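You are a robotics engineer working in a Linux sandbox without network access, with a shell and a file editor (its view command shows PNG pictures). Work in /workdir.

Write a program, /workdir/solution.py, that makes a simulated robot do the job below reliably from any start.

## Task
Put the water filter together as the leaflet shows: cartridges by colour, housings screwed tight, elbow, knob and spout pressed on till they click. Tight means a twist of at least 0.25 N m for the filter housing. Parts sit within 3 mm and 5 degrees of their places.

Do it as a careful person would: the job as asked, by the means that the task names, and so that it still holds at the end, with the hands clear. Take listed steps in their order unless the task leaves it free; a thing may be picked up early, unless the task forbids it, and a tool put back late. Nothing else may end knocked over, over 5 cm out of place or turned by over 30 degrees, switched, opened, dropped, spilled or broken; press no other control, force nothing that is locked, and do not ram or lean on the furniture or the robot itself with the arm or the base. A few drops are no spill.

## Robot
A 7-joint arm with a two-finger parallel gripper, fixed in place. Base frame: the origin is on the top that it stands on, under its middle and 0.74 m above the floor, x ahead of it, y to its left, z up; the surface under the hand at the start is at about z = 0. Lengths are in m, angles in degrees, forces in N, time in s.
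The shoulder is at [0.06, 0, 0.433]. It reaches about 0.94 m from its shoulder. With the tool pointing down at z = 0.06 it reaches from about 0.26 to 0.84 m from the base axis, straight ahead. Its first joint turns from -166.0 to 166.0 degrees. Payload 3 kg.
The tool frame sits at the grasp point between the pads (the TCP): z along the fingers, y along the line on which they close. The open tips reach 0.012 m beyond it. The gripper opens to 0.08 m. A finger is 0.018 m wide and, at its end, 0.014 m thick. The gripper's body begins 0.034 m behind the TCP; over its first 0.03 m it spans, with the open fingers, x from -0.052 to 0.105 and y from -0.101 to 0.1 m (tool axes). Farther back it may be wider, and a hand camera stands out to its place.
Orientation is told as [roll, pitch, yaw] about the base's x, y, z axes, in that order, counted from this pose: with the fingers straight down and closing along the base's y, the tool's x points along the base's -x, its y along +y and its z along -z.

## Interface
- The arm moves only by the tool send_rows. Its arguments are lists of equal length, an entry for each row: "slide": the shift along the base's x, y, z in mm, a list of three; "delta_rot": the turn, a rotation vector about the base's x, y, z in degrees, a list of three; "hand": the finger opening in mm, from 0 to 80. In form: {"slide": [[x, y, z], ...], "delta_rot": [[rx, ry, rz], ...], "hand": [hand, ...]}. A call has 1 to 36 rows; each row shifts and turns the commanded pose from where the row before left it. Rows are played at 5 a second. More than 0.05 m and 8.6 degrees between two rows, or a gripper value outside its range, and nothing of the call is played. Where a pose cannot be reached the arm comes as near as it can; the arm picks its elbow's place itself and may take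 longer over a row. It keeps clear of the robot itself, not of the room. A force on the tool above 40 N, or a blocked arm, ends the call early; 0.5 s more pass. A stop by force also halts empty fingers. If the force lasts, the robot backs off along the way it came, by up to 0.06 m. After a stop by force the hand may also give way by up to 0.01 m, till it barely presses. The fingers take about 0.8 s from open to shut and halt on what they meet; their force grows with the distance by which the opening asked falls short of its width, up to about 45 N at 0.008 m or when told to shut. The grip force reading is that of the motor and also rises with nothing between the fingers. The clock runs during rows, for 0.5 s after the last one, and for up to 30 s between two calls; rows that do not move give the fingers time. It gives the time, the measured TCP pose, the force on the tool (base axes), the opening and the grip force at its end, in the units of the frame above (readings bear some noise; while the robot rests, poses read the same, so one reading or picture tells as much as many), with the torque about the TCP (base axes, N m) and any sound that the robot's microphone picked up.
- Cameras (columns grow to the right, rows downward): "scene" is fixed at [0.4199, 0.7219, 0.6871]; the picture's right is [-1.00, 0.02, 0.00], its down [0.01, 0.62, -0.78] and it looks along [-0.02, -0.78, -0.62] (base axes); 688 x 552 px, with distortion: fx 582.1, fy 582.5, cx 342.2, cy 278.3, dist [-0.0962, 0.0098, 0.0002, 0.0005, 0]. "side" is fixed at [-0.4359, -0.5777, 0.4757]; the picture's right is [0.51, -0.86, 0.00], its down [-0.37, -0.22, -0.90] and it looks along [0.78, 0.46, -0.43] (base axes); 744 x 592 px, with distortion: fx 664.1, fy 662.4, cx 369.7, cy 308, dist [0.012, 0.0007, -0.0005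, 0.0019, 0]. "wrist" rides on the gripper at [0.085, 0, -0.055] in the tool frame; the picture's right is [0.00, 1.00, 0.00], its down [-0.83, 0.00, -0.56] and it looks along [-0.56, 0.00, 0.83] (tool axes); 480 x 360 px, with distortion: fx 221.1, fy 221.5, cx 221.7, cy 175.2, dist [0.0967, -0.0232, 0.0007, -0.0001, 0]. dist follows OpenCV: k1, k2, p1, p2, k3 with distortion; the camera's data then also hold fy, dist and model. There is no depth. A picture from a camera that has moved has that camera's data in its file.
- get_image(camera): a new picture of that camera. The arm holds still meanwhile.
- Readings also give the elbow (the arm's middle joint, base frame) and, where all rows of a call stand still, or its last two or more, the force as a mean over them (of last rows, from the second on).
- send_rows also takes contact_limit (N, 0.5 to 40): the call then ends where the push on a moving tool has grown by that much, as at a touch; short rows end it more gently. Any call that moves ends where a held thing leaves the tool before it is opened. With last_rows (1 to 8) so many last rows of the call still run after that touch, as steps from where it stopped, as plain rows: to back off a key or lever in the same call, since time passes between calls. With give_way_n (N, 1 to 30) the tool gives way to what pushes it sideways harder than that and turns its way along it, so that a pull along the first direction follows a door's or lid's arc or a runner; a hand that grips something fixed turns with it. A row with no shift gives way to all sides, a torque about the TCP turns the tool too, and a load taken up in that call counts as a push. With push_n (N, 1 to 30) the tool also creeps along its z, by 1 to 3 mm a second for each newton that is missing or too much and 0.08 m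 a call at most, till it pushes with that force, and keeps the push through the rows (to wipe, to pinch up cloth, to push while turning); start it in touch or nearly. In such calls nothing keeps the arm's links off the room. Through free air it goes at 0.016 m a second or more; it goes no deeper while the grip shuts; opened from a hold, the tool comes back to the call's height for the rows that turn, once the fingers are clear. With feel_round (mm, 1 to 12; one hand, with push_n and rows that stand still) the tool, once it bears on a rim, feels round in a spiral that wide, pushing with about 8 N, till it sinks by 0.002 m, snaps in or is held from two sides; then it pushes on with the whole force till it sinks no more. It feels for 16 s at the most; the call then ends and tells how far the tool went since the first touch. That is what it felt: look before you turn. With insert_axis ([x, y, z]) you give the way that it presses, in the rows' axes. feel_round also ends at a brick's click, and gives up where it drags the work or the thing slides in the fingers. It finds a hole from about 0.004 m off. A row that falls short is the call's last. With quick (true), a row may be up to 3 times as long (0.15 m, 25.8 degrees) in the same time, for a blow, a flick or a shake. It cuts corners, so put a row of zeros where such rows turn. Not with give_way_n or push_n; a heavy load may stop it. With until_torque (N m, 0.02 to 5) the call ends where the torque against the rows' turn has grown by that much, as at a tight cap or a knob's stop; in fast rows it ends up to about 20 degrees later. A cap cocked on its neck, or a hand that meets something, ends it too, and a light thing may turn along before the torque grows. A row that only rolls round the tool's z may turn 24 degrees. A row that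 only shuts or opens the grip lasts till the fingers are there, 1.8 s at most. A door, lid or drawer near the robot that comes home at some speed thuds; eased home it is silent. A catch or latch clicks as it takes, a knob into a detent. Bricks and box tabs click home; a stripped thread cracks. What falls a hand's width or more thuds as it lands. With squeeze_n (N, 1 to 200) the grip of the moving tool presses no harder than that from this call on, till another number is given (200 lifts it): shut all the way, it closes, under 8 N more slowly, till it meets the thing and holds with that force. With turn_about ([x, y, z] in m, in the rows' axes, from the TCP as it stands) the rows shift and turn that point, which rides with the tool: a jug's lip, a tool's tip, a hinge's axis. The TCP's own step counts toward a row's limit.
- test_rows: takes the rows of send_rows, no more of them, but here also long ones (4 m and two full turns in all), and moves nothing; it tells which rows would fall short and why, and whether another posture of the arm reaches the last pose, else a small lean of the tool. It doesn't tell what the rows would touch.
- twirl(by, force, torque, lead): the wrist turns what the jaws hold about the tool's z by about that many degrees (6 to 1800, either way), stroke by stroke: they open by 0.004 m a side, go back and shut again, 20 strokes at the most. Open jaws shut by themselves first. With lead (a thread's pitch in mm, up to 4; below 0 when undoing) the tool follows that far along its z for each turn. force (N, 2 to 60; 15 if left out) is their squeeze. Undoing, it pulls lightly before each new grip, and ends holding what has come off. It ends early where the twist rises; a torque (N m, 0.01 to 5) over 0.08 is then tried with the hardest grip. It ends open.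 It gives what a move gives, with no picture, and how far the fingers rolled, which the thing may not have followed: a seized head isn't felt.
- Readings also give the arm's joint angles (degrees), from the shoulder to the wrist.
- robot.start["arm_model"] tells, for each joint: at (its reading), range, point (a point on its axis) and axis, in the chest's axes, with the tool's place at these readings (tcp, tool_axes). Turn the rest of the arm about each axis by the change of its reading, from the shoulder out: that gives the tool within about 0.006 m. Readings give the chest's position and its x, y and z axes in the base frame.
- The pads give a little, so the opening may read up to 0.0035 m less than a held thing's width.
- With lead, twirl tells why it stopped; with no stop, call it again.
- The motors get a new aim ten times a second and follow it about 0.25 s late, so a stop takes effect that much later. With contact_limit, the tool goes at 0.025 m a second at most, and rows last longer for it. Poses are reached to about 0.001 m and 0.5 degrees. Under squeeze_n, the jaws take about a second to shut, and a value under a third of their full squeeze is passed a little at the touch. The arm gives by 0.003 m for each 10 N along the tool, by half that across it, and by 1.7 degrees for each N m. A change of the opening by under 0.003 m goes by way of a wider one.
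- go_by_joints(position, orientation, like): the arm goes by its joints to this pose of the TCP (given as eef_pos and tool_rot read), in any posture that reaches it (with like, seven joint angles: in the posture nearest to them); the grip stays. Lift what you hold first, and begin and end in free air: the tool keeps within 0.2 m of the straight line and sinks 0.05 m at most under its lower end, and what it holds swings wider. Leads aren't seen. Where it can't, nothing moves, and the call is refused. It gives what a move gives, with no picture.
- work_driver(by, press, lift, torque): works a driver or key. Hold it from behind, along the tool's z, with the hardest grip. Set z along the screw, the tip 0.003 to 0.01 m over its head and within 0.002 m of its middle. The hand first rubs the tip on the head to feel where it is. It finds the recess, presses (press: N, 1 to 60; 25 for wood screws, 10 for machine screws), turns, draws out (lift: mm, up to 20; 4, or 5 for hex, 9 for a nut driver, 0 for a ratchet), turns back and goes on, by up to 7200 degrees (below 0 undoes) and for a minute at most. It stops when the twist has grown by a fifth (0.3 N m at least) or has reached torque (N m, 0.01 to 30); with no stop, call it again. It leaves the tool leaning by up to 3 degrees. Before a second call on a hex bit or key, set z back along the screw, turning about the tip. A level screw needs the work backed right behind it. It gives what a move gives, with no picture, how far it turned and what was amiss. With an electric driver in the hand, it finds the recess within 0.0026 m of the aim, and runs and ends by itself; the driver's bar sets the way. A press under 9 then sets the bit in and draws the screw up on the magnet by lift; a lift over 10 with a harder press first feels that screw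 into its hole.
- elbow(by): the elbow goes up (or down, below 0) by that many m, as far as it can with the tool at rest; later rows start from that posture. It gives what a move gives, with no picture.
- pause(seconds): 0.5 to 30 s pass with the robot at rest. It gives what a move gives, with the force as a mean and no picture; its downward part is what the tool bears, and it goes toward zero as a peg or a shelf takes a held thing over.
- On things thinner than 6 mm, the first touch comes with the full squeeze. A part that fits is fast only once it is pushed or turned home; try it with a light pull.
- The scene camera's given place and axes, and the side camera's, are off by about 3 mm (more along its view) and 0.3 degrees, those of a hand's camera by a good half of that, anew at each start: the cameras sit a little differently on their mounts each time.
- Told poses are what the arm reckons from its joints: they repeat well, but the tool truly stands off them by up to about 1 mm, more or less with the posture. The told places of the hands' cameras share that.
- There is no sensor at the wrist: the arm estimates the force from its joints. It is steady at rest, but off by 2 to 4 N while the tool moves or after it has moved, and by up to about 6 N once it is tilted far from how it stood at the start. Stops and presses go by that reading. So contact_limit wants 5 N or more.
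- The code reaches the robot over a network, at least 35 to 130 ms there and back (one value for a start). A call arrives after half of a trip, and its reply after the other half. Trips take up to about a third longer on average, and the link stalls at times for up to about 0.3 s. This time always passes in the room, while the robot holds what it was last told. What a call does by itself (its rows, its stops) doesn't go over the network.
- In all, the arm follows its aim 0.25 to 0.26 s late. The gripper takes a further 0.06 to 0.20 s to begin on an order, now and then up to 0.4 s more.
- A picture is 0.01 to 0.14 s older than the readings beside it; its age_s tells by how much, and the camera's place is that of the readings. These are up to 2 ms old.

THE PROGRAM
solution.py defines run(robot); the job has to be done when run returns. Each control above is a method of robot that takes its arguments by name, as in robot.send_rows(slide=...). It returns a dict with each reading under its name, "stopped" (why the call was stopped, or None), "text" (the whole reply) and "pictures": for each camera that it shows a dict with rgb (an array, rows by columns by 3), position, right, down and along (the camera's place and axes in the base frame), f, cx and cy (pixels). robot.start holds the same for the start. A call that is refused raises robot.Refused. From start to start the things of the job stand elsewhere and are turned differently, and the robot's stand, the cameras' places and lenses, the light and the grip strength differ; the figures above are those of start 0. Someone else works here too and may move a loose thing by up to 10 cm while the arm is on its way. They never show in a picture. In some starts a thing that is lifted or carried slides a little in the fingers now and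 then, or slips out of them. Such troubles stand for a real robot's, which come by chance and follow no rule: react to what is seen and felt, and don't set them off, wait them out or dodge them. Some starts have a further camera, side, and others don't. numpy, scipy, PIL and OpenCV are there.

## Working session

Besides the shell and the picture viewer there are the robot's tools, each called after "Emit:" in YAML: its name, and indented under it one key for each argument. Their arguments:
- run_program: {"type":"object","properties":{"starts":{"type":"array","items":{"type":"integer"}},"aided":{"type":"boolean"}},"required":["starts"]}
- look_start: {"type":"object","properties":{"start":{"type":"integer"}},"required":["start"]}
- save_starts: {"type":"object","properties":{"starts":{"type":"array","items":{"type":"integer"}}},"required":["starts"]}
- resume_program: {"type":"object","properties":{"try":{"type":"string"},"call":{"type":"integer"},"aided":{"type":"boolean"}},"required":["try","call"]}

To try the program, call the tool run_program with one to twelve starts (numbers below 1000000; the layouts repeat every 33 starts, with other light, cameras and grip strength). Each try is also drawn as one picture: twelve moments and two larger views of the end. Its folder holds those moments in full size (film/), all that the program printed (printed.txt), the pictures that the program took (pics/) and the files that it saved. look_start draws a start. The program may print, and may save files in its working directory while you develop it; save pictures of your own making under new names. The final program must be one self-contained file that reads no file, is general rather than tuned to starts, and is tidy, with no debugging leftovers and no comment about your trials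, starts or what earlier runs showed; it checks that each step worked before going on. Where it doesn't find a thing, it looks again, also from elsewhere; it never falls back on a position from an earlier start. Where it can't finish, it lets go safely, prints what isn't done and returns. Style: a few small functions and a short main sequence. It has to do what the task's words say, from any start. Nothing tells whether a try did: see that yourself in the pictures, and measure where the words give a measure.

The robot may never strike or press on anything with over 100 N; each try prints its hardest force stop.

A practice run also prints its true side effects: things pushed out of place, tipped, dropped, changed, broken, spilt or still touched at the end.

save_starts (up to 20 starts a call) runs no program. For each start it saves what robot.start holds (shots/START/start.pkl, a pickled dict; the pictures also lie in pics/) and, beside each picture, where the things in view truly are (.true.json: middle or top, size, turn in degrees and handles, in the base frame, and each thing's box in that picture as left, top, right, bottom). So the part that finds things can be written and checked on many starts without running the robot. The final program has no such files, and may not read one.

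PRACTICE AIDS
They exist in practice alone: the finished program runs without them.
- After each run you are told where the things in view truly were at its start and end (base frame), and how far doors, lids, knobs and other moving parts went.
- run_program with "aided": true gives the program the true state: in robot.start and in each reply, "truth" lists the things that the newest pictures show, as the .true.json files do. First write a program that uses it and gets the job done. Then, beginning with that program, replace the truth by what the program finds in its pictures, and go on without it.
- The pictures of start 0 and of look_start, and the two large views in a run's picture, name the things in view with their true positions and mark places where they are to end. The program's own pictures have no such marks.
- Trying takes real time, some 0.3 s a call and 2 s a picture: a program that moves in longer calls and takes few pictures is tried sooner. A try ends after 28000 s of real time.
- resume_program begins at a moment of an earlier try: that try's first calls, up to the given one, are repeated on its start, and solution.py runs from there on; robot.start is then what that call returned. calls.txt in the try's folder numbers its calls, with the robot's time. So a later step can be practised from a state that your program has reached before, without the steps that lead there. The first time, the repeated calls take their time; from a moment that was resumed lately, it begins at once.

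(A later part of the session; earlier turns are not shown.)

```bash
cd /workdir && cat src/h_*.py src/i_*.py
```

```text
# --------------------------------------------------------------- surveying

EVERYWHERE = SHOULDER, 960


def sweep(cell):
    """Views from high above all round the robot: first straight down, then outward on the way back."""
    bearings = np.linspace(-120, 104, 17)[::1 if cell.arm.joints[0] < 0 else -1]
    views = []
    cell.arm.grip(80)
    for bearing, tilt in [*product(bearings[::2], [30]), *product(bearings[-2::-2], [2])]:
        tool = shift((60, 0, 370)) @ turn(Z, bearing) @ shift((380, 0, 0)) @ turn(Y, 180 + tilt)
        cell.travel(postures(tool[None, None])[1][0, 0])
        views.append(cell.arm.view())
    return views


def sure_of(thing, least, name):
    if not thing or thing.likeness < least:
        raise Trouble(f"the {name} was not found")
    return thing


def find_base(views, others):
    bosses = sites(ring_cue(22.7), views, EVERYWHERE, 47.2, 5, others)
    sockets = sites(ring_cue(12), views, EVERYWHERE, 53.3, 4, others)
    found = [turned_about(BASE, bosses, [(0, 14, 0)], views), turned_about(BASE, sockets, [(150, 20, 0), (-150, 12, 0)], views)]
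    return sure_of(best_of(filter(None, found)), .25, "base")


def map_room(cell, views):
    """Finds the leaflet, the mat and the wall, which stay where they are."""
    leaflet = sure_of(find_leaflet(views), .2, "leaflet")
    others = [*cell.room, leaflet]
    seals = sites(ring_cue(28.5), views, EVERYWHERE, 18, 6, others)
    mat = sure_of(turned_about(MAT, seals, [(0, y, 0) for y in (-90, 0, 90)], views), .3, "mat")
    cell.room += [leaflet, sure_of(find_wall(views, mat, others), .2, "wall")]
    cell.mat = mat


def calibrate(cell, views):
    """Finds how the camera really sits on the hand, from the base as seen from all round."""
    views = views + cell.inspect(apply(cell.base.pose, [(x, 0, 55) for x in (-110, -110, 0, 0, 120, 120)]))
    for _ in range(2):
        cell.base.pose = refine(BASE.shape, cell.base.pose, views, (3, 3, .3, 0, 0, 1), others=cell.room, mount_spread=(2, 2, 2, .2, .2, .2))
    cell.mat.pose = refine(MAT.shape, cell.mat.pose, views, (2, 2, 0, 0, 0, .5), others=cell.room)
    return views


def refit_base(cell, views):
    others = cell.things(cell.base)
    pose = refine(BASE.shape, cell.base.pose, views, (1.5, 1.5, 0, 0, 0, .4), others=others)
    if match(BASE.shape, pose[None], views, others)[0] < .2:
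        raise Trouble("the base is not where it was")
    cell.base.pose = pose


def is_likely(thing):
    """Glass and chrome show fewer clear edges than the other parts."""
    return thing.likeness > (.25 if thing.kind is SPOUT or thing.kind is HOUSING and place_of(thing.pose)[2] > 25 else .36)


def is_apart(cell, thing):
    things = [other for other in cell.things(cell.mat) if place_of(thing.pose)[2] < 25 or other in cell.loose]
    return gaps(thing.pose, thing.shape.balls * (1, 1, 1, 0), things).min() > -1


def scrutinise(cell, thing):
    """What two close looks show at the thing's place, and those looks."""
    views = cell.inspect([thing.middle] * 2)
    kind, others = thing.kind, cell.things(thing)
    if place_of(thing.pose)[2] > 25:
        refit_base(cell, views)
        poses = raised(thing.pose, span(20, .5))[:, None] @ turn(Z, [0] if kind.round else span(12, 2))
        return settle(kind, poses.reshape(-1, 4, 4), views, others), views
    if kind is SPOUT:
        return find_spout(views, cell.mat, others), views
    site = shift(place_of(thing.pose, kind.patch[1] * Z) * (1, 1, 0))
    found = [settle(kind, site @ rests(kind, [tumble]), views, others)
             for kind in ((STOPPER, KNOB) if kind.colour == BLUE else [kind]) for tumble in (UPRIGHT, *kind.tumbles)]
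    return max(found, key=lambda thing: thing.likeness - .05 * (lean(thing.pose) > 5)), views


def find_parts(cell, views, region, earlier, fallen):
    """Adds the missing parts to the loose ones, after a close look at all that are doubtful or alike."""
    for kind in filter(cell.misses, PARTS):
        guesses = ([find_spout(views, cell.mat, cell.things())] if kind is SPOUT
                   else sightings(kind, views, region, cell.things(), fallen))
        guesses += [Thing(kind, thing.pose, .45) for thing in earlier if thing.kind is kind]
        for thing in sorted(guesses, key=lambda thing: -thing.likeness):
            if cell.misses(kind) and thing.likeness > .25 and is_apart(cell, thing):
                if thing.likeness < (.5 if kind.tall else .6) or kind.colour == BLUE or fallen:
                    thing = scrutinise(cell, thing)[0]
                if is_likely(thing) and cell.misses(thing.kind) and is_apart(cell, thing):
                    cell.loose.append(thing)


def search(cell, offset):
    """Closer views all over the table."""
    spots = [SHOULDER * (1, 1, 0) + circle(radius, bearing + offset) for radius, step in ((250, 60), (650, 30)) for bearing in span(120, step)]
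    return [cell.look_at(spot, 300) for spot in spots if gaps(shift(spot + 20 * Z), np.zeros((1, 4)), cell.room)[0] > 10]


def survey(cell):
    """Finds the base and every part that is not yet on it."""
    first = not cell.mat
    views = sweep(cell)
    earlier, cell.loose = [*cell.loose, *filter(None, [cell.focus])], []
    cell.base = find_base(views, cell.room)
    if first:
        map_room(cell, views)
        views = calibrate(cell, views)
    find_parts(cell, views, EVERYWHERE, earlier, not first)
    for offset in (0, 15):
        if any(map(cell.misses, PARTS)):
            views += search(cell, offset)
            find_parts(cell, views, EVERYWHERE, earlier, True)


def find_again(cell, thing):
    """Looks round the place where a part was last known to be."""
    cell.loose = [other for other in cell.loose if other is not thing]
    place = thing.middle * (1, 1, 0)
    find_parts(cell, cell.inspect([place] * 3, 300), (place, 200), [thing], True)


# ---------------------------------------------------------------- handling

HEADROOM = 12
FEELING = [(0, 0, 0), (0, 0, 0), *circle(2, range(0, 360, 60)), *circle(3.5, range(30, 360, 60))]


def cheapest(cell, tools, opening, things, *carrying):
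    """The cost, the index and the end postures of the easiest of the tool poses."""
    cost, ends = effort(tools, opening, things, *carrying)
    for balked in cell.balked:
        cost += 20 * (np.abs((tools - balked) * (1, 1, 1, .01)).max((1, 2)) < .3)
    return cost.min(), cost.argmin(), ends[cost.argmin()]


def go_near(cell, tool, joints, path):
    """Takes the posture from which the work at the tool pose begins, and makes sure that the arm can follow the path."""
    cell.travel(joints)
    if not cell.arm.can_pass(path):
        cell.balked.append(tool)
        raise Trouble("the arm can't reach in this way")


def ease_to(cell, tool):
    """The last stretch, which ends at a touch."""
    cell.arm.slide(tool, 4, contact_limit=10)
    if length(place_of(cell.arm.tool - tool)) > 2.5:
        cell.balked.append(tool)
        raise Trouble("something is in the fingers' way")


def lift_of(thing):
    """How far a thing has to rise to come free."""
    return HEADROOM + thing.kind.depth * (place_of(thing.pose)[2] > 25 or thing.kind in (SCREEN, SPOUT))


def plan_grip(cell, thing, goal):
    """The grip that best suits both the thing's place and its goal: pose on the thing, width and posture to begin from."""
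    kind, things, plans = thing.kind, cell.things(thing), []
    for poses, width, handicap in kind.grips:
        carrying = kind.shape.balls, inverse(poses)
        cost, k, ends = cheapest(cell, thing.pose @ poses, width + 11, things, lift_of(thing), *carrying)
        if cost < BLOCKED:
            cost += handicap + cheapest(cell, goal @ poses, width + kind.slack, things, kind.depth + HEADROOM, *carrying)[0]
            plans.append((cost, poses[k], width, ends[0]))
    cost, *plan = min(plans, key=lambda plan: plan[0], default=[BLOCKED])
    if cost >= BLOCKED:
        raise Trouble(f"there is no way to grip the {kind.name}")
    return plan


def pick(cell, thing, goal, views):
    """Takes up a thing, which the views show, in a grip that can bring it to the goal."""
    arm, others = cell.arm, cell.things(thing)
    grip, width, joints = plan_grip(cell, thing, goal)
    arm.grip(width + 11)
    tool = thing.pose @ grip
    go_near(cell, tool, joints, [tool, *way_out(tool, lift_of(thing))])
    thing.pose = refine(thing.shape, thing.pose, [*views, arm.view()], (1.5, 1.5, .3, .5, .5, 1), others=others)
    arm.glide(withdrawn(thing.pose @ grip, 25))
    if match(thing.shape, thing.pose[None], [arm.view()], others)[0] < .1:
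        raise Trouble(f"the {thing.kind.name} is not where it was")
    ease_to(cell, thing.pose @ grip)
    arm.grip(0)
    if abs(arm.width - width) > 2.5:
        arm.grip(width + 11)
        raise Trouble(f"the grip missed the {thing.kind.name}")
    cell.take(thing)


def refit_held(cell, view):
    """Finds how the held thing sits between the fingers, where it may have slid down or swung."""
    shape, others = cell.held.shape, cell.things()
    axes = shift(place_of(view.tool)) @ turn(Z, heading(view.tool[:3, 1]) - 90)
    slips = grid([0], [0], np.arange(-14, 5), [0], span(20, 1), [0])
    poses = axes @ twist(slips) @ inverse(axes) @ view.tool @ cell.held.pose
    pose = poses[np.argmax(match(shape, poses, [view], others) - length(slips) / 60)]
    cell.held.pose = inverse(view.tool) @ refine(shape, pose, [view], (.5, .4, 1, .5, 1.5, 1), axes, others)


def carry(cell, goal):
    """Brings the held thing near the goal; gives the goal, turned about its axis as suits the arm."""
    kind, rise = cell.held.kind, cell.held.kind.depth + HEADROOM
    goals = goal @ turn(Z, SPINS if kind.round else [0])
    tools = goals @ inverse(cell.held.pose)
    cost, k, ends = cheapest(cell, tools, cell.arm.width + kind.slack, cell.things(), rise, kind.shape.balls, cell.held.pose)
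    if cost >= BLOCKED:
        raise Trouble(f"the {kind.name} can't be set down in this grip")
    go_near(cell, tools[k], ends[1], [raised(tools[k], rise), tools[k], withdrawn(tools[k], 85)])
    return goals[k]


def shortfall(cell, goal):
    """The way from the held thing's foot to the goal."""
    return place_of(goal - cell.arm.tool @ cell.held.pose)


def lower(cell, aim):
    """Slides the held thing into the place that aim gives, feeling round for the hole where it lands on a rim."""
    arm, rim = cell.arm, cell.held.kind.depth
    arm.glide(raised(aim() @ inverse(cell.held.pose), rim + HEADROOM))
    for count, offset in enumerate(FEELING):
        goal = shift(offset) @ aim()
        arm.glide(raised(goal @ inverse(cell.held.pose), rim + 7))
        for height, pace in [(rim + 3, 2), *[(20, 5), (7, 3)] * (rim > 30), (-1, 2)]:
            arm.slide(shift(shortfall(cell, raised(goal, height))) @ arm.tool, pace, contact_limit=12 if count == 1 else 8)
            if arm.stopped:
                break
        rim = -shortfall(cell, goal)[2]
        if rim < 4:
            return
        arm.nudge(HEADROOM * Z)
    raise Trouble(f"the {cell.held.kind.name} does not go in")


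def press(arm, clicks):
    """Pushes the held part down till it has clicked once more, and eases off again."""
    idle = arm.push
    for _ in range(14):
        if arm.clicks == clicks and arm.push - idle < 26:
            arm.nudge(-1.2 * Z)
    arm.nudge(max(arm.push - idle - 3, 0) / 3.3 * Z)


def let_go(cell):
    arm = cell.arm
    arm.grip(arm.width + cell.held.kind.slack)
    thing = cell.leave()
    arm.glide(withdrawn(arm.tool, 85))
    return thing


def set_down(cell, goal):
    def aim():
        refit_held(cell, cell.arm.view())
        return goal

    goal = carry(cell, goal)
    lower(cell, aim)
    return let_go(cell)


def set_in(cell, seat):
    """Brings the held part to its seat on the base, steering by the pictures, and leaves it there."""
    def aim():
        view = cell.arm.view()
        refit_base(cell, [view])
        refit_held(cell, view)
        return cell.base.pose @ seat

    kind, clicks = cell.held.kind, cell.arm.clicks
    seat = inverse(cell.base.pose) @ carry(cell, raised(cell.base.pose @ seat, kind.drop))
    lower(cell, aim)
    if kind.clicks:
        press(cell.arm, clicks)
    thing = let_go(cell)
    if kind.clicks and cell.arm.clicks == clicks:
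        raise Trouble(f"the {kind.name} does not click")
    return thing


def hover_over(cell, poses, opening, *but):
    """Brings the open hand to just above the easiest of some poses on the base, and gives that pose."""
    cell.arm.grip(opening)
    cost, k, ends = cheapest(cell, cell.base.pose @ poses, opening, cell.things(*but))
    if cost >= BLOCKED:
        raise Trouble("there is no room to work over the base")
    tool = cell.base.pose @ poses[k]
    go_near(cell, tool, ends[0], [tool])
    refit_base(cell, [cell.arm.view()])
    cell.arm.glide(withdrawn(cell.base.pose @ poses[k], 25))
    return cell.base.pose @ poses[k]
```

```bash
cd /workdir && cat src/j_*.py; cat dev/mk.py dev/rec.py dev/vd.py dev/ed.py dev/p1.py
```

```text
# ----------------------------------------------------------------- the job

TRIES = 5
DOWN = turn(Y, 180)
FOOTPRINT = grid(span(175, 14), span(58, 14.5), [11], [0])
HAND_ROOM = np.array([(x, 14, 230, 120) for x in BOSSES] + [(x, 14, 170, 110) for x in (-230, 210)])


def awkwardness(cell, poses):
    """How ill each of the poses would suit the base while it is worked on."""
    far = length(apply(poses, [(x, 14, 0) for x in (-150, *BOSSES, 150)])[..., :2] - SHOULDER[:2])
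    return (((np.maximum(320 - far, 0) / 25) ** 2 + (np.maximum(far - 680, 0) / 40) ** 2).sum(1)
            + crowding(poses, HAND_ROOM, cell.room, -60, 25))


def better_place(cell):
    """A handier pose for the base, on free table among the other things, with a free way to it."""
    here, others = cell.base.pose, cell.things(cell.base)
    moves = grid(span(210, 15), span(210, 15), [0], [0], [0], span(45, 7.5))
    poses = here @ twist(moves)
    known = np.vstack([apply(here, FOOTPRINT[:, :3]), apply(cell.mat.pose, MAT.shape.edges[0]), [thing.middle for thing in cell.loose]])
    fence = ConvexHull(known[:, :2]).equations
    corners = apply(poses, grid((-175, 175), (-58, 58), [0]))[..., :2]
    poses, moves = (column[(corners @ fence[:, :2].T + fence[:, 2]).max((1, 2)) < 25] for column in (poses, moves))
    cost = awkwardness(cell, poses) + length(moves * (1, 1, 1, 1, 1, 3)) / 80 + 2 * moves.any(1)
    best, least = here, awkwardness(cell, here[None])[0]
    for k in np.argsort(cost):
        if cost[k] < least and cost[k] + (crowd := crowding(poses[k], FOOTPRINT, others, 8, 12, -100)) < least:
            way = raised(here @ twist(np.linspace(0, moves[k], 8)), 40)
            if gaps(way, FOOTPRINT, others).min() > 8:
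                best, least = poses[k], cost[k] + crowd
    return best


def make_room(cell):
    """Moves the base, if it stands too near to the robot to be worked on."""
    arm, goal = cell.arm, better_place(cell)
    if goal is cell.base.pose:
        return
    cell.focus = cell.base
    views = cell.inspect([cell.base.middle])
    refit_base(cell, views)
    pick(cell, cell.base, goal, views)
    goal = goal @ inverse(cell.held.pose)
    for pose in raised(arm.tool, 40), raised(goal, 40), raised(goal, 8):
        arm.slide(pose, 10)
    arm.slide(raised(goal, -2), 2)
    let_go(cell)
    poses = raised(cell.base.pose, -place_of(cell.base.pose)[2])
    flat = shift(place_of(poses)) @ turn(Z, heading(poses[:3, 0]))
    views = cell.inspect(apply(flat, [(-90, 0, 50), (90, 0, 50)]))
    cell.base = sure_of(climb(BASE, flat[None], views, (4, 4, 0, 0, 0, 3), cell.things(cell.base)), .3, "base")


def locate(cell, thing):
    """Brings a loose part's pose up to date; gives the views of it."""
    cell.focus = thing
    found, views = scrutinise(cell, thing)
    if not is_likely(found) or found.kind is not thing.kind:
        raise Trouble(f"the {thing.kind.name} is not where it was")
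    thing.pose = found.pose
    return views


def off_seat(cell, thing, seat):
    return inverse(cell.base.pose @ seat) @ thing.pose


def is_seated(cell, thing, seat):
    off = off_seat(cell, thing, seat)
    slack = (1, 1, .5) if thing.kind is HOUSING else 1
    return length(place_of(off) * slack) < 2.8 and lean(off) < 4.5 and (thing.kind.round or abs(heading(off[:3, 0])) < 4)


def coax_seal(cell, seal, seat):
    """Centres a seal that hangs on its boss between the closing fingers, and then pushes it down with their tips."""
    arm, off = cell.arm, off_seat(cell, seal, seat)
    spins = heading(off[:2, 2] + place_of(off)[:2] / 50) + 90 + np.array([0, 180, -20, 20, 160, 200])
    tool = hover_over(cell, seat @ shift(place_of(off) * (.5, .5, 0) + 13.5 * Z) @ turn(Z, spins) @ DOWN, 70, seal)
    arm.slide(tool, 4, contact_limit=10)
    tool[:2, 3] = place_of(cell.base.pose @ seat)[:2]
    arm.opening = 56
    arm.slide(tool, 1)
    arm.grip(64)
    arm.glide(raised(tool, 24))
    arm.grip(49)
    arm.glide(raised(tool, 19))
    arm.slide(raised(tool, 4.5), 3, contact_limit=10)
    arm.glide(raised(tool, 85))
    seal.pose = cell.base.pose @ seat


def fit(cell, kind, seat):
    """Puts a part of this kind on its seat and sees that it sits there."""
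    things = [thing for thing in cell.loose if thing.kind is kind]
    if not things:
        raise Trouble(f"no {kind.name} was found")
    thing = min(things, key=lambda thing: (length(place_of(off_seat(cell, thing, seat))) > 35, length(thing.middle - SHOULDER)))
    views = locate(cell, thing)
    hanging = kind is SEAL and length(place_of(off_seat(cell, thing, seat))) < 25
    if kind.clicks or not (hanging or is_seated(cell, thing, seat)):
        pick(cell, thing, raised(cell.base.pose @ seat, kind.drop), views)
        for pose in way_out(cell.arm.tool, lift_of(thing))[1::2]:
            cell.arm.glide(pose)
        thing = set_in(cell, seat)
        locate(cell, thing)
    for _ in range(2):
        if kind is SEAL and not is_seated(cell, thing, seat):
            coax_seal(cell, thing, seat)
            locate(cell, thing)
    if not is_seated(cell, thing, seat):
        raise Trouble(f"the {kind.name} does not sit right")
    cell.loose.remove(thing)
    cell.fitted.append(Thing(kind, seat))
    cell.focus = None


def tighten(cell):
    """Screws the last housing down till it resists, and sees that it has gone all the way."""
    arm, housing = cell.arm, cell.fitted[-1]
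    ease_to(cell, hover_over(cell, raised(housing.pose, 107) @ turn(Z, SPINS) @ DOWN, 63))
    for _ in range(3):
        arm.call("twirl", by=1500, force=30, torque=.45, lead=2.7)
        if arm.stopped or "rose to the torque" in arm.text:
            break
    tight, arm.opening = "rose to the torque" in arm.text, arm.width
    arm.glide(withdrawn(arm.tool, 85))
    views = cell.inspect([place_of(cell.base.pose @ housing.pose, 20 * Z)] * 2)
    refit_base(cell, views)
    poses = raised(housing.pose, np.arange(33, 50, .5) - place_of(housing.pose)[2])
    housing.pose = poses[match(HOUSING.shape, cell.base.pose @ poses, views, cell.things()).argmax()]
    if not tight or place_of(housing.pose)[2] > 39:
        raise Trouble("the housing is not tight")


def back_off(cell):
    """Brings the hand out into the open; what it still holds goes back to where it was taken from."""
    arm = cell.arm
    if cell.held and arm.width < 2:
        cell.leave()
    if cell.held:
        arm.slide(raised(arm.tool, cell.held.kind.depth + HEADROOM), 5, contact_limit=12)
        set_down(cell, cell.focus.pose)
    elif place_of(arm.tool)[2] < 250:
        arm.slide(withdrawn(arm.tool, 85))


def achieve(cell, step, *arguments):
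    """Does a step. After a failure it looks for the part again, and if need be surveys the whole table."""
    for attempt in range(TRIES):
        try:
            if attempt:
                back_off(cell)
            if attempt and cell.focus and cell.focus.kind is not BASE:
                find_again(cell, cell.focus)
            if attempt == 3 or not cell.mat or any(map(cell.misses, PARTS)):
                survey(cell)
            return step(cell, *arguments)
        except Trouble as trouble:
            print(f"Attempt {attempt + 1}: {trouble}.")
    raise Trouble("too many attempts have failed")


def run(robot):
    cell = Cell(robot)
    try:
        achieve(cell, make_room)
        for kind, seat in STEPS:
            achieve(cell, fit, kind, seat)
            if kind is HOUSING:
                achieve(cell, tighten)
        print("The filter is put together.")
    except Trouble as trouble:
        print(f"Stopped, as {trouble}. Not fitted:", ", ".join(kind.name for kind, _ in STEPS[len(cell.fitted):]))
"""builds /workdir/solution.py: mk.py [dev BODYFILE | final]"""
import sys,glob
src=''.join(open(f).read() for f in sorted(glob.glob('/workdir/src/?_*.py')))
if sys.argv[1]=='final': open('/workdir/solution.py','w').write(src)
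else:
    body=open(sys.argv[2]).read() if len(sys.argv)>2 else 'S.run(R)'
    open('/workdir/solution.py','w').write(open('/workdir/dev/rec.py').read()+f'''
SRC={src!r}
def run(robot):
    S=load(SRC); R,st=wrap(S,robot)
    try: exec({body!r},dict(S.__dict__,S=S,R=R,st=st,robot=robot,pickle=pickle))
    except Exception as e: st.log(traceback.format_exc()); print('crash',repr(e)[:100])
    st.log('real time %.0f cpu %.0f'%(time.time()-st.t0,time.process_time()))
''')
"""dev wrapper: logs calls and saves views"""
import sys,pickle,time,traceback,types,os,copy
import numpy as np
def load(src):
    m=types.ModuleType('sol'); sys.modules['sol']=m; exec(compile(src,'sol.py','exec'),m.__dict__); return m
def J(v,f='%.1f'): return ' '.join(f%x for x in np.ravel(v))
def wrap(S,robot):
    f=open('log.txt','w'); st=types.SimpleNamespace(n=0,truth=robot.start.get('truth'),t0=time.time(),clock=0,calls=0,cell=None)
    def log(*a): print('%6.1f'%st.clock,*a,file=f,flush=True)
    def P(T): return J(T[:3,3])+' lean %.1f yaw %.1f'%(min(S.lean(T),180-S.lean(T)) if T[2,2]<-.3 else S.lean(T),S.heading(T[:3,1])-90)
    S.log=log; S.P=P
    class R:
        Refused=robot.Refused; start=robot.start
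        def __getattr__(s,name):
            def call(**kw):
                st.calls+=1
                try: r=getattr(robot,name)(**kw)
                except robot.Refused as e: log('REFUSED',name,str(e)[:200]); raise
                if r.get('truth'): st.truth=r['truth']
                if name=='get_image':
                    st.n+=1; a=st.cell.arm
                    pickle.dump(dict(r['pictures']['wrist'],tool=a.tool,width=a.width,mount=a.mount.copy(),truth=r.get('truth')),open(f'w_{st.n:03d}.pkl','wb')); log(f'#{st.calls} view',st.n)
                elif name=='test_rows':
                    if 'every row' not in r['text']: log('TEST',r['text'][:200].replace('\n','|'))
                else:
                    st.clock=r['clock']
                    ex=[l.replace('the commanded pose is now the measured one','').replace('the force on the tool','F')[:150] for l in r['text'].split('\n') if l.split(':')[0] not in('clock','eef_pos','tool_rot','contact_force','ft_torque','gripper_width','finger_force','joint angles','elbow','chest position','chest axes') and not l.startswith(('joints allow','stops so far','mean force'))]
                    what=J(np.sum(kw['slide'],0))+' n%d'%len(kw['slide']) if name=='send_rows' else 'dq %.0f'%np.abs(np.array(r['joint angles'])-kw['like']).max() if name=='go_by_joints' else str(kw)
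                    log(f'#{st.calls}',name[:4],what,'| p',J(np.array(r['eef_pos'])*1000),'r',J(r['tool_rot'],'%.0f'),'F',J(r['contact_force'],'%.0f'),'w %.1f'%(r['gripper_width']*1000),*ex)
                return r
            return call
    init=S.Cell.__init__
    def init2(s,r): init(s,r); st.cell=s
    S.Cell.__init__=init2
    ti=S.Trouble.__init__
    def ti2(s,*a): log('TROUBLE',*a); Exception.__init__(s,*a)
    S.Trouble.__init__=ti2
    def state(name):
        c=st.cell; d=lambda t:t and (t.kind.name,t.pose.copy(),t.likeness)
        pickle.dump(dict(room=[d(t) for t in c.room],base=d(c.base),mat=d(c.mat),held=d(c.held),loose=[d(t) for t in c.loose],fitted=[d(t) for t in c.fitted],mount=c.arm.mount.copy(),joints=c.arm.joints,calls=st.calls,n=st.n),open(name+'.pkl','wb'))
    def show(x):
        if isinstance(x,S.Thing): return f'<{x.kind.name} {P(x.pose)} L{x.likeness:.2f}>'
        if isinstance(x,S.Kind): return x.name
        if isinstance(x,np.ndarray): return P(x) if x.shape==(4,4) else J(x) if x.size<8 else ''
        if isinstance(x,(float,np.floating)): return '%.2f'%x
        if isinstance(x,(bool,int,str,np.bool_)): return str(x)
        if isinstance(x,tuple): return ' '.join(map(show,x))
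        return ''
    def trace(name,after=None):
        if not hasattr(S,name): return
        fn=getattr(S,name)
        def g(*a,**k):
            t=time.process_time(); r=fn(*a,**k); log('>>',name,*map(show,a),'->',show(r),'(%.0fs)'%(time.process_time()-t))
            if after: after()
            return r
        setattr(S,name,g)
    def parts():
        for t in st.cell.loose: log('     ',show(t))
    trace('refit_held',lambda:log('   held',J(S.difference(np.eye(4),st.cell.held.pose)[:3]),'lean',P(st.cell.arm.tool@st.cell.held.pose))); trace('refit_base',lambda:log('   base',P(st.cell.base.pose))); trace('find_parts',parts); trace('find_base'); trace('find_leaflet'); trace('find_wall'); trace('turned_about'); trace('calibrate',lambda:log('mount',J(S.difference(np.eye(4),st.cell.arm.mount),'%.2f')))
    trace('survey',lambda:state('survey_%d'%st.calls))
    for n in('plan_grip','plan_seat','refit','seated_error','better_place','move_base','tighten','pick','set_in','scrutinise','is_seated','lower','coax_seal','make_room','find_again','set_down','back_off'): trace(n)
    trace('fit',lambda:(state('fit_%02d'%len(st.cell.fitted)),log('   TRUE',*[t['name'][-9:]+' '+J(np.array(t['centre'])*1000,'%.0f') for t in st.truth or () if np.hypot(*(np.array(t['centre'])*1000-st.cell.base.pose[:3,3])[:2])<170])))
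    st.state=state; st.log=log
    return R(),st
import sys,glob,pickle,json,re,os
def source(): return ''.join(open(f).read() for f in sorted(glob.glob('/workdir/src/?_*.py')))
open('/workdir/dev/sol.py','w').write(source())
from sol import *
import sol
from lib import tile,save,truth
np.set_printoptions(precision=2,suppress=True,linewidth=170)
def old(run,pat,mount=None,opening=80):
    mount=np.eye(4) if mount is None else mount; V=[]
    for f in sorted(glob.glob(f'/workdir/runs/{run}/v_*.pkl')):
        if re.search(pat,f.split('/')[-1]):
            d=pickle.load(open(f,'rb')); T=shift(d['p']*1000); T[:3,:3]=d['Rt']
            v=View(d,T,opening,mount); v.raw=d['rgb']; v.truth=d.get('truth'); V.append(v)
    return V
def draw(v,items,P,half,size=300,gain=1.3,others=()):
    P=np.array(P,float); e=place_of(v.pose); a=unit(P-e); D=length(P-e)
    u=unit(-v.pose[:3,0]+a*(a@v.pose[:3,0])); w=np.cross(a,u); g=(np.arange(size)+.5)/size*2*half-half
    px=v.project(P+g[None,:,None]*u+g[:,None,None]*w).astype(np.float32)
    im=cv2.convertScaleAbs(cv2.remap(getattr(v,'raw',v.rgb),px,None,cv2.INTER_CUBIC),alpha=gain); im[sample(v.open,px)<.5,1]//=2
    for k,(shape,pose) in enumerate(items):
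        l,_,_,sh=v.outline(shape,pose,others); q=apply(pose,l[sh])-e; q=q*(D/(q@a))[:,None]
        for x,y in zip(q@u,q@w):
            x,y=int((x+half)/half/2*size),int((y+half)/half/2*size)
            if 0<=x<size-1 and 0<=y<size-1: im[y:y+2,x:x+2]=[(255,0,0),(0,255,0)][k%2]
    return im
def show(ims,cols): save('/workdir/tmp/a.png',tile(ims,cols))
def P6(T): return np.r_[T[:3,3],Rotation.from_matrix(T[:3,:3]).as_rotvec(degrees=True)]
def dims(make,p0,cases,reaches=(3,2,2,1.5,1.5,1.5),sig=2):
    """cases: (pose, views, spread); fits the shape's numbers"""
    names=list(p0); x0=np.array([p0[k] for k in names],float); x=x0.copy(); poses=[c[0] for c in cases]
    for reach in reaches:
        S=make(**dict(zip(names,x))); SS=[]
        for i in range(len(x)):
            for h in(.01,-.01):
                s=make(**dict(zip(names,x+h*np.eye(len(x))[i])))
                if len(s.edges[0])==len(S.edges[0]): SS.append((s,h)); break
        J=[];r=[];w=[]; n=len(x)+6*len(cases)
        for c,(p,V,spread) in enumerate(cases):
            ax=shift(place_of(poses[c],S.middle))
            for v in V:
                l,px,nr,sh=v.outline(S,poses[c])
                if not sh.any(): continue
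                o,cl=nearest_edges(v,px[sh],nr[sh],reach); j=np.zeros((len(px),n))
                for i,(s,h) in enumerate(SS): j[:,i]=((v.project(apply(poses[c],s.outline(apply(inverse(poses[c]),[place_of(v.pose)]))[0]))-px)*nr).sum(1)/h*sig
                for i in range(6): j[:,len(x)+6*c+i]=((v.project(apply(ax@twist(np.eye(6)[i]*.01*spread[i])@inverse(ax)@poses[c],l))-px)*nr).sum(1)/.01
                J.append(j[sh]);r.append(o);w.append(cl)
        J=np.vstack(J);r=np.concatenate(r);w=np.concatenate(w); st=np.zeros(n)
        for sc in(reach/2,reach/3,reach/4):
            W=J.T*(w/(1+((r-J@st)/sc)**2)); st=np.linalg.solve(W@J+np.eye(n),W@r-np.r_[(x-x0)/sig,np.zeros(n-len(x))])
        x+=st[:len(x)]*sig
        for c,(p,V,spread) in enumerate(cases):
            ax=shift(place_of(poses[c],S.middle)); poses[c]=ax@twist(st[len(x)+6*c:][:6]*spread)@inverse(ax)@poses[c]
    print({k:round(float(a),1) for k,a in zip(names,x)},'res',np.median(np.abs(r[w>.3])).round(2),len(r))
    return dict(zip(names,x)),poses
def views(run,a=1,b=999,mount=None):
    V=[]; fs=sorted(glob.glob(f'/workdir/runs/{run}/w_*.pkl'))
    if mount is None: mount=pickle.load(open(fs[-1],'rb'))['mount']
    for f in fs:
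        n=int(f[-7:-4])
        if a<=n<=b:
            d=pickle.load(open(f,'rb')); v=View(d,d['tool'],d['width'],mount); v.raw=d['rgb']; v.truth=d.get('truth'); v.n=n; v.width=d['width']; V.append(v)
    return V
KINDS={k.name:k for k in (*PARTS,BASE,MAT,LEAFLET,WALL,STAND,COLUMN)}
def state(run,name='survey_*'):
    d=pickle.load(open(sorted(glob.glob(f'/workdir/runs/{run}/{name}.pkl'))[0],'rb')); T=lambda t:t and Thing(KINDS[t[0]],t[1],t[2])
    c=Cell.__new__(Cell); c.balked=[]
    for k in('room','loose','fitted'): setattr(c,k,[T(t) for t in d[k]])
    for k in('base','mat','held'): setattr(c,k,T(d[k]))
    c.arm=type('A',(),dict(joints=d['joints'],mount=d['mount'],width=80,tool=forearm_and_tool(d['joints'])[1]))(); c.d=d
    return c
def crops(V,P,half,n=4,size=220,items=(),gain=1.3): 
    return [draw(v,items,P,half,size,gain) for v in facing(V,np.array(P,float),count=n)]
def sub(f,*pairs):
    import glob
    f=glob.glob('/workdir/src/'+f+'_*.py')[0] if len(f)==1 else f
    s=open(f).read()
    for a,b in zip(pairs[::2],pairs[1::2]):
        assert a in s,(f,a); s=s.replace(a,b)
    open(f,'w').write(s)
def between(f,a,b,new):
    import glob
    f=glob.glob('/workdir/src/'+f+'_*.py')[0]; s=open(f).read(); i=s.index(a); j=s.index(b,i+1) if b else len(s)
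    open(f,'w').write(s[:i]+new+s[j:])
from vd import *
import time
def plan_all(c,verbose=True):
    t0=time.time(); g=better_place(c); out=['awk %.1f->%.1f'%(awkwardness(c,c.base.pose[None])[0],awkwardness(c,g[None])[0]),str(P6(inverse(c.base.pose)@g)[[0,1,5]].round()),'%.0fs'%(time.time()-t0)]
    def cost(t,goal):
        kind, things, plans = t.kind, c.things(t), []
        for poses, width, handicap in kind.grips:
            carrying = kind.shape.balls, inverse(poses)
            a, k, ends = cheapest(c, t.pose @ poses, width + 11, things, lift_of(t), *carrying)
            b=cheapest(c, goal @ poses, width + kind.slack, things, kind.depth + HEADROOM, *carrying)[0] if a<100 else 100
            plans.append((a+b+handicap,a,b,180-lean(t.pose@poses[k])))
        return '%s %.0f+%.0f/%.0f°'%(kind.name[:3],*min(plans)[1:])
    if g is not c.base.pose: out.append(cost(c.base,g)); c.base.pose=g
    for kind,seat in STEPS:
        T=[t for t in c.loose if t.kind is kind]
        if T:
            t=min(T,key=lambda t:length(t.middle-SHOULDER)); out.append(cost(t,raised(c.base.pose@seat,kind.drop))); c.loose.remove(t)
        c.fitted.append(Thing(kind,seat))
        if kind is HOUSING:
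            e=effort(c.base.pose@raised(seat,107)@turn(Z,SPINS)@DOWN,63,c.things())[0]; out.append('tw %.0f/%d'%(e.min(),(e>=100).sum()))
    return ' '.join(out)
if __name__=='__main__':
    for run in sys.argv[1:]:
        c=state(run)
        if run=='016_start0': c.loose=[t for t in c.loose if t.kind is not ELBOW]+[Thing(ELBOW,shift((-100,-216,0))@turn(Z,171))]
        print(run,plan_all(c))
```

```bash
cd /workdir && ls runs | tail -12; for r in runs/017*; do echo $r; tail -n 2 $r/log.txt | cut -c1-200; ls $r | grep -c w_; wc -l $r/calls.txt; done; du -sh runs; df -h /workdir | tail -1; nproc; free -g
```

```text
014_start20
014_start26
014_start29
014_start32
014_start9
015_start0
015_start26
015_start29
016_start0
016_start29
017_start1
017_start26
runs/017_start1
2419.2 TROUBLE too many attempts have failed
2419.2 real time 3312 cpu 1034
349
1238 runs/017_start1/calls.txt
runs/017_start26
 692.6 TROUBLE too many attempts have failed
 692.6 real time 975 cpu 430
97
297 runs/017_start26/calls.txt
949M	runs
/dev/vda        252G  2.5G   79G   4% /
2
               total        used        free      shared  buff/cache   available
Mem:               3           0           3           0           0           3
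Swap:              0           0           0
```

```bash
cd /workdir; nohup bash /workdir/dev/mon.sh > /workdir/tmp/mon.txt 2>&1 & disown; sleep 2; cat /workdir/tmp/mon.txt
```

```text
17:24:09 346 3638 load 0.58 14/0.3/python3.13 13/0.2/process_api 4/0.0/bash 4/0.0/bash 3/0.0/ps 3/0.0/awk 
```

Emit:
run_program:
  starts: [0,3,9,14,20,26]
  aided: true

```text
start 0: the program ran to its end; ended at 1069 s after 446 calls; force stops 1, the hardest at 40 N; side effects: none; picture: runs/018_start0/film.png
truly, at the start (base frame, m): filter base middle [0.351, -0.005, 0.032], turned -25.0 degrees; housing seal middle [0.141, -0.194, 0.018], turned -137.0 degrees; white sediment cartridge middle [0.525, 0.044, 0.048], turned -72.0 degrees; cartridge stopper middle [0.356, -0.241, 0.012], turned 142.0 degrees; housing seal middle [0.203, -0.26, 0.018], turned -137.0 degrees; black carbon cartridge middle [0.628, 0.0, 0.048], turned -152.0 degrees; cartridge stopper middle [0.069, -0.447, 0.012], turned 48.0 degrees; housing seal middle [0.264, -0.325, 0.018], turned -137.0 degrees; orange ceramic cartridge middle [0.331, 0.256, 0.048], turned -170.0 degrees; cartridge stopper middle [0.242, -0.122, 0.012], turned -38.0 degrees; inlet screen middle [0.123, -0.272, 0.022], turned 2.0 degrees; filter housing middle [0.491, 0.13, 0.065], turned 101.0 degrees; filter housing middle [0.647, 0.179, 0.065], turned 143.0 degrees; filter housing middle [0.758, 0.056, 0.065], turned -171.0 degrees; inlet elbow middle [-0.106, -0.216, 0.018], turned 81.0 degrees; swan neck spout middle [0.209, -0.398, 0.102], turned 133.0 degrees
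truly, at the end (base frame, m): filter base middle [0.379, 0.015, 0.032], turned -69.0 degrees; housing seal middle [0.361, 0.1, 0.043], turned -102.0 degrees; white sediment cartridge middle [0.525, 0.044, 0.048], turned -72.0 degrees; cartridge stopper middle [0.356, -0.241, 0.012], turned 142.0 degrees; housing seal middle [0.36, 0.1, 0.051], turned -46.0 degrees; black carbon cartridge middle [0.628, 0.0, 0.048], turned -152.0 degrees; cartridge stopper middle [0.069, -0.447, 0.012], turned 48.0 degrees; housing seal middle [0.368, 0.097, 0.055], turned 116.0 degrees; orange ceramic cartridge middle [0.331, 0.256, 0.048], turned -170.0 degrees; cartridge stopper middle [0.242, -0.122, 0.012], turned -38.0 degrees; inlet screen middle [0.124, -0.272, 0.022], turned 2.0 degrees; filter housing middle [0.491, 0.13, 0.065], turned 101.0 degrees; filter housing middle [0.647, 0.179, 0.065], turned 143.0 degrees; filter housing middle [0.758, 0.056, 0.065], turned -171.0 degrees; inlet elbow middle [-0.106, -0.216, 0.018], turned 81.0 degrees; swan neck spout middle [0.209, -0.398, 0.102], turned 133.0 degrees
Attempt 1: there is no room to work over the base.
Attempt 2: there is no room to work over the base.
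Attempt 3: there is no room to work over the base.
Attempt 4: there is no room to work over the base.
Attempt 5: there is no way to grip the seal.
Stopped, as too many attempts have failed. Not fitted: seal, seal, seal, white cartridge, black cartridge, orange cartridge, stopper, stopper, stopper, housing, housing, housing, screen, elbow, knob, spout

start 3: the program ran to its end; ended at 1035 s after 369 calls; force stops 0; side effects: none; picture: runs/018_start3/film.png
truly, at the start (base frame, m): filter base middle [0.24, 0.243, 0.032], turned -89.0 degrees; housing seal middle [0.175, -0.002, 0.018], turned -90.0 degrees; white sediment cartridge middle [0.25, 0.499, 0.048], turned 147.0 degrees; cartridge stopper middle [0.411, 0.119, 0.012], turned 91.0 degrees; housing seal middle [0.265, -0.002, 0.018], turned -90.0 degrees; black carbon cartridge middle [0.388, 0.412, 0.048], turned 43.0 degrees; cartridge stopper middle [0.447, -0.091, 0.012], turned 74.0 degrees; housing seal middle [0.355, -0.002, 0.018], turned -90.0 degrees; orange ceramic cartridge middle [-0.006, 0.397, 0.048], turned 15.0 degrees; cartridge stopper middle [0.349, 0.15, 0.012], turned -27.0 degrees; inlet screen middle [-0.007, -0.159, 0.014], turned 91.0 degrees; filter housing middle [0.126, 0.626, 0.065], turned -105.0 degrees; filter housing middle [0.152, 0.47, 0.065], turned -91.0 degrees; filter housing middle [0.416, 0.536, 0.065], turned -46.0 degrees; inlet elbow middle [0.262, -0.148, 0.026], turned 147.0 degrees; swan neck spout middle [0.37, -0.092, 0.102], turned 180.0 degrees
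truly, at the end (base frame, m): filter base middle [0.253, 0.289, 0.032], turned -90.0 degrees; housing seal middle [0.175, -0.002, 0.018], turned -90.0 degrees; white sediment cartridge middle [0.25, 0.499, 0.048], turned 147.0 degrees; cartridge stopper middle [0.411, 0.119, 0.012], turned 91.0 degrees; housing seal middle [0.265, 0.372, 0.045], turned 15.0 degrees; black carbon cartridge middle [0.388, 0.412, 0.048], turned 43.0 degrees; cartridge stopper middle [0.447, -0.091, 0.012], turned 74.0 degrees; housing seal middle [0.355, -0.002, 0.018], turned -90.0 degrees; orange ceramic cartridge middle [-0.006, 0.397, 0.048], turned 15.0 degrees; cartridge stopper middle [0.349, 0.15, 0.012], turned -27.0 degrees; inlet screen middle [-0.007, -0.159, 0.014], turned 91.0 degrees; filter housing middle [0.126, 0.626, 0.065], turned -105.0 degrees; filter housing middle [0.152, 0.47, 0.065], turned -91.0 degrees; filter housing middle [0.416, 0.536, 0.065], turned -46.0 degrees; inlet elbow middle [0.262, -0.148, 0.026], turned 147.0 degrees; swan neck spout middle [0.37, -0.092, 0.102], turned 180.0 degrees
Attempt 1: there is no room to work over the base.
Attempt 2: there is no room to work over the base.
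Attempt 3: there is no room to work over the base.
Attempt 4: there is no way to grip the seal.
Attempt 5: there is no way to grip the seal.
Stopped, as too many attempts have failed. Not fitted: seal, seal, seal, white cartridge, black cartridge, orange cartridge, stopper, stopper, stopper, housing, housing, housing, screen, elbow, knob, spout

start 9: the program ran to its end; ended at 2013 s after 594 calls; force stops 0; side effects: none; picture: runs/018_start9/film.png
truly, at the start (base frame, m): filter base middle [0.212, 0.162, 0.032], turned -84.0 degrees; housing seal middle [0.174, -0.089, 0.018], turned -87.0 degrees; white sediment cartridge middle [0.334, 0.319, 0.048], turned 82.0 degrees; cartridge stopper middle [0.246, -0.218, 0.02], turned -125.0 degrees; housing seal middle [0.264, -0.085, 0.018], turned -87.0 degrees; black carbon cartridge middle [0.361, 0.241, 0.048], turned -147.0 degrees; cartridge stopper middle [0.305, -0.193, 0.02], turned -115.0 degrees; housing seal middle [0.354, -0.081, 0.018], turned -87.0 degrees; orange ceramic cartridge middle [0.171, 0.401, 0.048], turned 57.0 degrees; cartridge stopper middle [0.371, -0.317, 0.012], turned 37.0 degrees; inlet screen middle [0.282, -0.308, 0.014], turned -10.0 degrees; filter housing middle [0.037, 0.476, 0.065], turned 136.0 degrees; filter housing middle [0.186, 0.497, 0.065], turned -124.0 degrees; filter housing middle [0.407, 0.495, 0.065], turned 138.0 degrees; inlet elbow middle [0.172, -0.29, 0.014], turned -151.0 degrees; swan neck spout middle [0.374, -0.17, 0.102], turned -177.0 degrees
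truly, at the end (base frame, m): filter base middle [0.212, 0.162, 0.032], turned -84.0 degrees; housing seal middle [0.174, -0.089, 0.018], turned -87.0 degrees; white sediment cartridge middle [0.334, 0.319, 0.048], turned 82.0 degrees; cartridge stopper middle [0.246, -0.218, 0.02], turned -125.0 degrees; housing seal middle [0.264, -0.085, 0.018], turned -87.0 degrees; black carbon cartridge middle [0.361, 0.241, 0.048], turned -147.0 degrees; cartridge stopper middle [0.305, -0.193, 0.02], turned -115.0 degrees; housing seal middle [0.354, -0.081, 0.018], turned -87.0 degrees; orange ceramic cartridge middle [0.171, 0.401, 0.048], turned 57.0 degrees; cartridge stopper middle [0.371, -0.317, 0.012], turned 37.0 degrees; inlet screen middle [0.282, -0.308, 0.014], turned -10.0 degrees; filter housing middle [0.037, 0.476, 0.065], turned 136.0 degrees; filter housing middle [0.186, 0.497, 0.065], turned -124.0 degrees; filter housing middle [0.407, 0.495, 0.065], turned 138.0 degrees; inlet elbow middle [0.172, -0.29, 0.014], turned -151.0 degrees; swan neck spout middle [0.374, -0.17, 0.102], turned -177.0 degrees
Attempt 1: go_by_joints was refused: it found no way there; nothing moved.
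Attempt 2: there is no way to grip the base.
Attempt 3: there is no way to grip the base.
Attempt 4: there is no way to grip the base.
Attempt 5: there is no way to grip the base.
Stopped, as too many attempts have failed. Not fitted: seal, seal, seal, white cartridge, black cartridge, orange cartridge, stopper, stopper, stopper, housing, housing, housing, screen, elbow, knob, spout

start 14: the program ran to its end; ended at 1897 s after 681 calls; force stops 1, the hardest at 40 N; side effects: none; picture: runs/018_start14/film.png
truly, at the start (base frame, m): filter base middle [0.234, 0.306, 0.032], turned 171.0 degrees; housing seal middle [0.2, 0.074, 0.018], turned -84.0 degrees; white sediment cartridge middle [0.329, 0.437, 0.048], turned 51.0 degrees; cartridge stopper middle [0.271, 0.005, 0.02], turned -59.0 degrees; housing seal middle [0.289, 0.083, 0.018], turned -84.0 degrees; black carbon cartridge middle [0.413, 0.439, 0.048], turned -94.0 degrees; cartridge stopper middle [0.552, 0.048, 0.012], turned 29.0 degrees; housing seal middle [0.379, 0.092, 0.018], turned -84.0 degrees; orange ceramic cartridge middle [0.126, 0.461, 0.048], turned -21.0 degrees; cartridge stopper middle [0.281, -0.205, 0.012], turned -2.0 degrees; inlet screen middle [0.475, -0.104, 0.014], turned -165.0 degrees; filter housing middle [0.133, 0.572, 0.065], turned -3.0 degrees; filter housing middle [0.284, 0.649, 0.065], turned 45.0 degrees; filter housing middle [0.421, 0.646, 0.065], turned 173.0 degrees; inlet elbow middle [0.309, -0.108, 0.014], turned 179.0 degrees; swan neck spout middle [0.403, 0.004, 0.102], turned -174.0 degrees
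truly, at the end (base frame, m): filter base middle [0.233, 0.306, 0.032], turned 171.0 degrees; housing seal middle [0.316, 0.278, 0.034], turned -52.0 degrees; white sediment cartridge middle [0.329, 0.437, 0.048], turned 51.0 degrees; cartridge stopper middle [0.271, 0.006, 0.02], turned -59.0 degrees; housing seal middle [0.23, 0.292, 0.043], turned -38.0 degrees; black carbon cartridge middle [0.413, 0.439, 0.048], turned -94.0 degrees; cartridge stopper middle [0.552, 0.048, 0.012], turned 29.0 degrees; housing seal middle [0.229, 0.292, 0.048], turned -65.0 degrees; orange ceramic cartridge middle [0.126, 0.461, 0.048], turned -21.0 degrees; cartridge stopper middle [0.281, -0.205, 0.012], turned -2.0 degrees; inlet screen middle [0.475, -0.104, 0.014], turned -165.0 degrees; filter housing middle [0.133, 0.572, 0.065], turned -3.0 degrees; filter housing middle [0.284, 0.649, 0.065], turned 45.0 degrees; filter housing middle [0.421, 0.646, 0.065], turned 173.0 degrees; inlet elbow middle [0.309, -0.108, 0.014], turned 179.0 degrees; swan neck spout middle [0.403, 0.006, 0.102], turned -174.0 degrees
Attempt 1: there is no room to work over the base.
Attempt 2: there is no room to work over the base.
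Attempt 3: there is no room to work over the base.
Attempt 4: the seal is not where it was.
Attempt 5: there is no way to grip the seal.
Stopped, as too many attempts have failed. Not fitted: seal, seal, white cartridge, black cartridge, orange cartridge, stopper, stopper, stopper, housing, housing, housing, screen, elbow, knob, spout

start 20: the program ran to its end; ended at 2016 s after 605 calls; force stops 0; side effects: none; picture: runs/018_start20/film.png
truly, at the start (base frame, m): filter base middle [0.232, 0.139, 0.032], turned 106.0 degrees; housing seal middle [0.157, -0.15, 0.018], turned -86.0 degrees; white sediment cartridge middle [0.422, 0.38, 0.048], turned 154.0 degrees; cartridge stopper middle [0.462, -0.127, 0.012], turned -136.0 degrees; housing seal middle [0.246, -0.144, 0.018], turned -86.0 degrees; black carbon cartridge middle [0.426, 0.28, 0.048], turned -21.0 degrees; cartridge stopper middle [0.29, -0.375, 0.012], turned -133.0 degrees; housing seal middle [0.336, -0.138, 0.018], turned -86.0 degrees; orange ceramic cartridge middle [0.132, 0.369, 0.048], turned 6.0 degrees; cartridge stopper middle [0.457, 0.079, 0.012], turned -24.0 degrees; inlet screen middle [0.452, -0.315, 0.014], turned -95.0 degrees; filter housing middle [0.181, 0.468, 0.065], turned 79.0 degrees; filter housing middle [0.298, 0.484, 0.065], turned 160.0 degrees; filter housing middle [0.5, 0.437, 0.065], turned 8.0 degrees; inlet elbow middle [0.221, -0.283, 0.026], turned -176.0 degrees; swan neck spout middle [0.357, -0.227, 0.102], turned -176.0 degrees
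truly, at the end (base frame, m): filter base middle [0.232, 0.139, 0.032], turned 106.0 degrees; housing seal middle [0.157, -0.15, 0.018], turned -86.0 degrees; white sediment cartridge middle [0.422, 0.38, 0.048], turned 154.0 degrees; cartridge stopper middle [0.462, -0.127, 0.012], turned -136.0 degrees; housing seal middle [0.246, -0.144, 0.018], turned -86.0 degrees; black carbon cartridge middle [0.426, 0.28, 0.048], turned -21.0 degrees; cartridge stopper middle [0.29, -0.375, 0.012], turned -133.0 degrees; housing seal middle [0.336, -0.138, 0.018], turned -86.0 degrees; orange ceramic cartridge middle [0.132, 0.369, 0.048], turned 6.0 degrees; cartridge stopper middle [0.457, 0.079, 0.012], turned -24.0 degrees; inlet screen middle [0.452, -0.315, 0.014], turned -95.0 degrees; filter housing middle [0.181, 0.468, 0.065], turned 79.0 degrees; filter housing middle [0.298, 0.484, 0.065], turned 160.0 degrees; filter housing middle [0.5, 0.437, 0.065], turned 8.0 degrees; inlet elbow middle [0.221, -0.283, 0.026], turned -176.0 degrees; swan neck spout middle [0.357, -0.227, 0.102], turned -176.0 degrees
Attempt 1: there is no way to grip the base.
Attempt 2: there is no way to grip the base.
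Attempt 3: there is no way to grip the base.
Attempt 4: there is no way to grip the base.
Attempt 5: there is no way to grip the base.
Stopped, as too many attempts have failed. Not fitted: seal, seal, seal, white cartridge, black cartridge, orange cartridge, stopper, stopper, stopper, housing, housing, housing, screen, elbow, knob, spout

start 26: the program ran to its end; ended at 998 s after 361 calls; force stops 0; side effects: none; picture: runs/018_start26/film.png
truly, at the start (base frame, m): filter base middle [0.339, 0.393, 0.032], turned -83.0 degrees; housing seal middle [0.225, 0.148, 0.018], turned -90.0 degrees; white sediment cartridge middle [0.335, 0.648, 0.048], turned 88.0 degrees; cartridge stopper middle [0.193, 0.318, 0.012], turned 175.0 degrees; housing seal middle [0.315, 0.148, 0.018], turned -90.0 degrees; black carbon cartridge middle [0.522, 0.657, 0.048], turned -2.0 degrees; cartridge stopper middle [0.492, 0.075, 0.012], turned 159.0 degrees; housing seal middle [0.405, 0.148, 0.018], turned -90.0 degrees; orange ceramic cartridge middle [0.155, 0.556, 0.048], turned 95.0 degrees; cartridge stopper middle [0.462, 0.248, 0.012], turned 166.0 degrees; inlet screen middle [0.464, -0.082, 0.014], turned -93.0 degrees; filter housing middle [0.204, 0.714, 0.065], turned 94.0 degrees; filter housing middle [0.282, 0.758, 0.065], turned -88.0 degrees; filter housing middle [0.44, 0.76, 0.065], turned -61.0 degrees; inlet elbow middle [0.244, -0.057, 0.018], turned -57.0 degrees; swan neck spout middle [0.42, 0.058, 0.102], turned 180.0 degrees
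truly, at the end (base frame, m): filter base middle [0.339, 0.393, 0.032], turned -83.0 degrees; housing seal middle [0.343, 0.481, 0.042], turned -43.0 degrees; white sediment cartridge middle [0.335, 0.648, 0.048], turned 88.0 degrees; cartridge stopper middle [0.193, 0.318, 0.012], turned 175.0 degrees; housing seal middle [0.343, 0.481, 0.047], turned -29.0 degrees; black carbon cartridge middle [0.522, 0.657, 0.048], turned -2.0 degrees; cartridge stopper middle [0.492, 0.075, 0.012], turned 159.0 degrees; housing seal middle [0.405, 0.148, 0.018], turned -90.0 degrees; orange ceramic cartridge middle [0.155, 0.556, 0.048], turned 95.0 degrees; cartridge stopper middle [0.462, 0.248, 0.012], turned 166.0 degrees; inlet screen middle [0.464, -0.082, 0.014], turned -93.0 degrees; filter housing middle [0.204, 0.714, 0.065], turned 94.0 degrees; filter housing middle [0.282, 0.758, 0.065], turned -88.0 degrees; filter housing middle [0.44, 0.76, 0.065], turned -61.0 degrees; inlet elbow middle [0.244, -0.057, 0.018], turned -57.0 degrees; swan neck spout middle [0.42, 0.058, 0.102], turned 180.0 degrees
Attempt 1: there is no room to work over the base.
Attempt 2: there is no room to work over the base.
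Attempt 3: there is no room to work over the base.
Attempt 4: there is no room to work over the base.
Attempt 5: there is no room to work over the base.
Stopped, as too many attempts have failed. Not fitted: seal, seal, seal, white cartridge, black cartridge, orange cartridge, stopper, stopper, stopper, housing, housing, housing, screen, elbow, knob, spout
```

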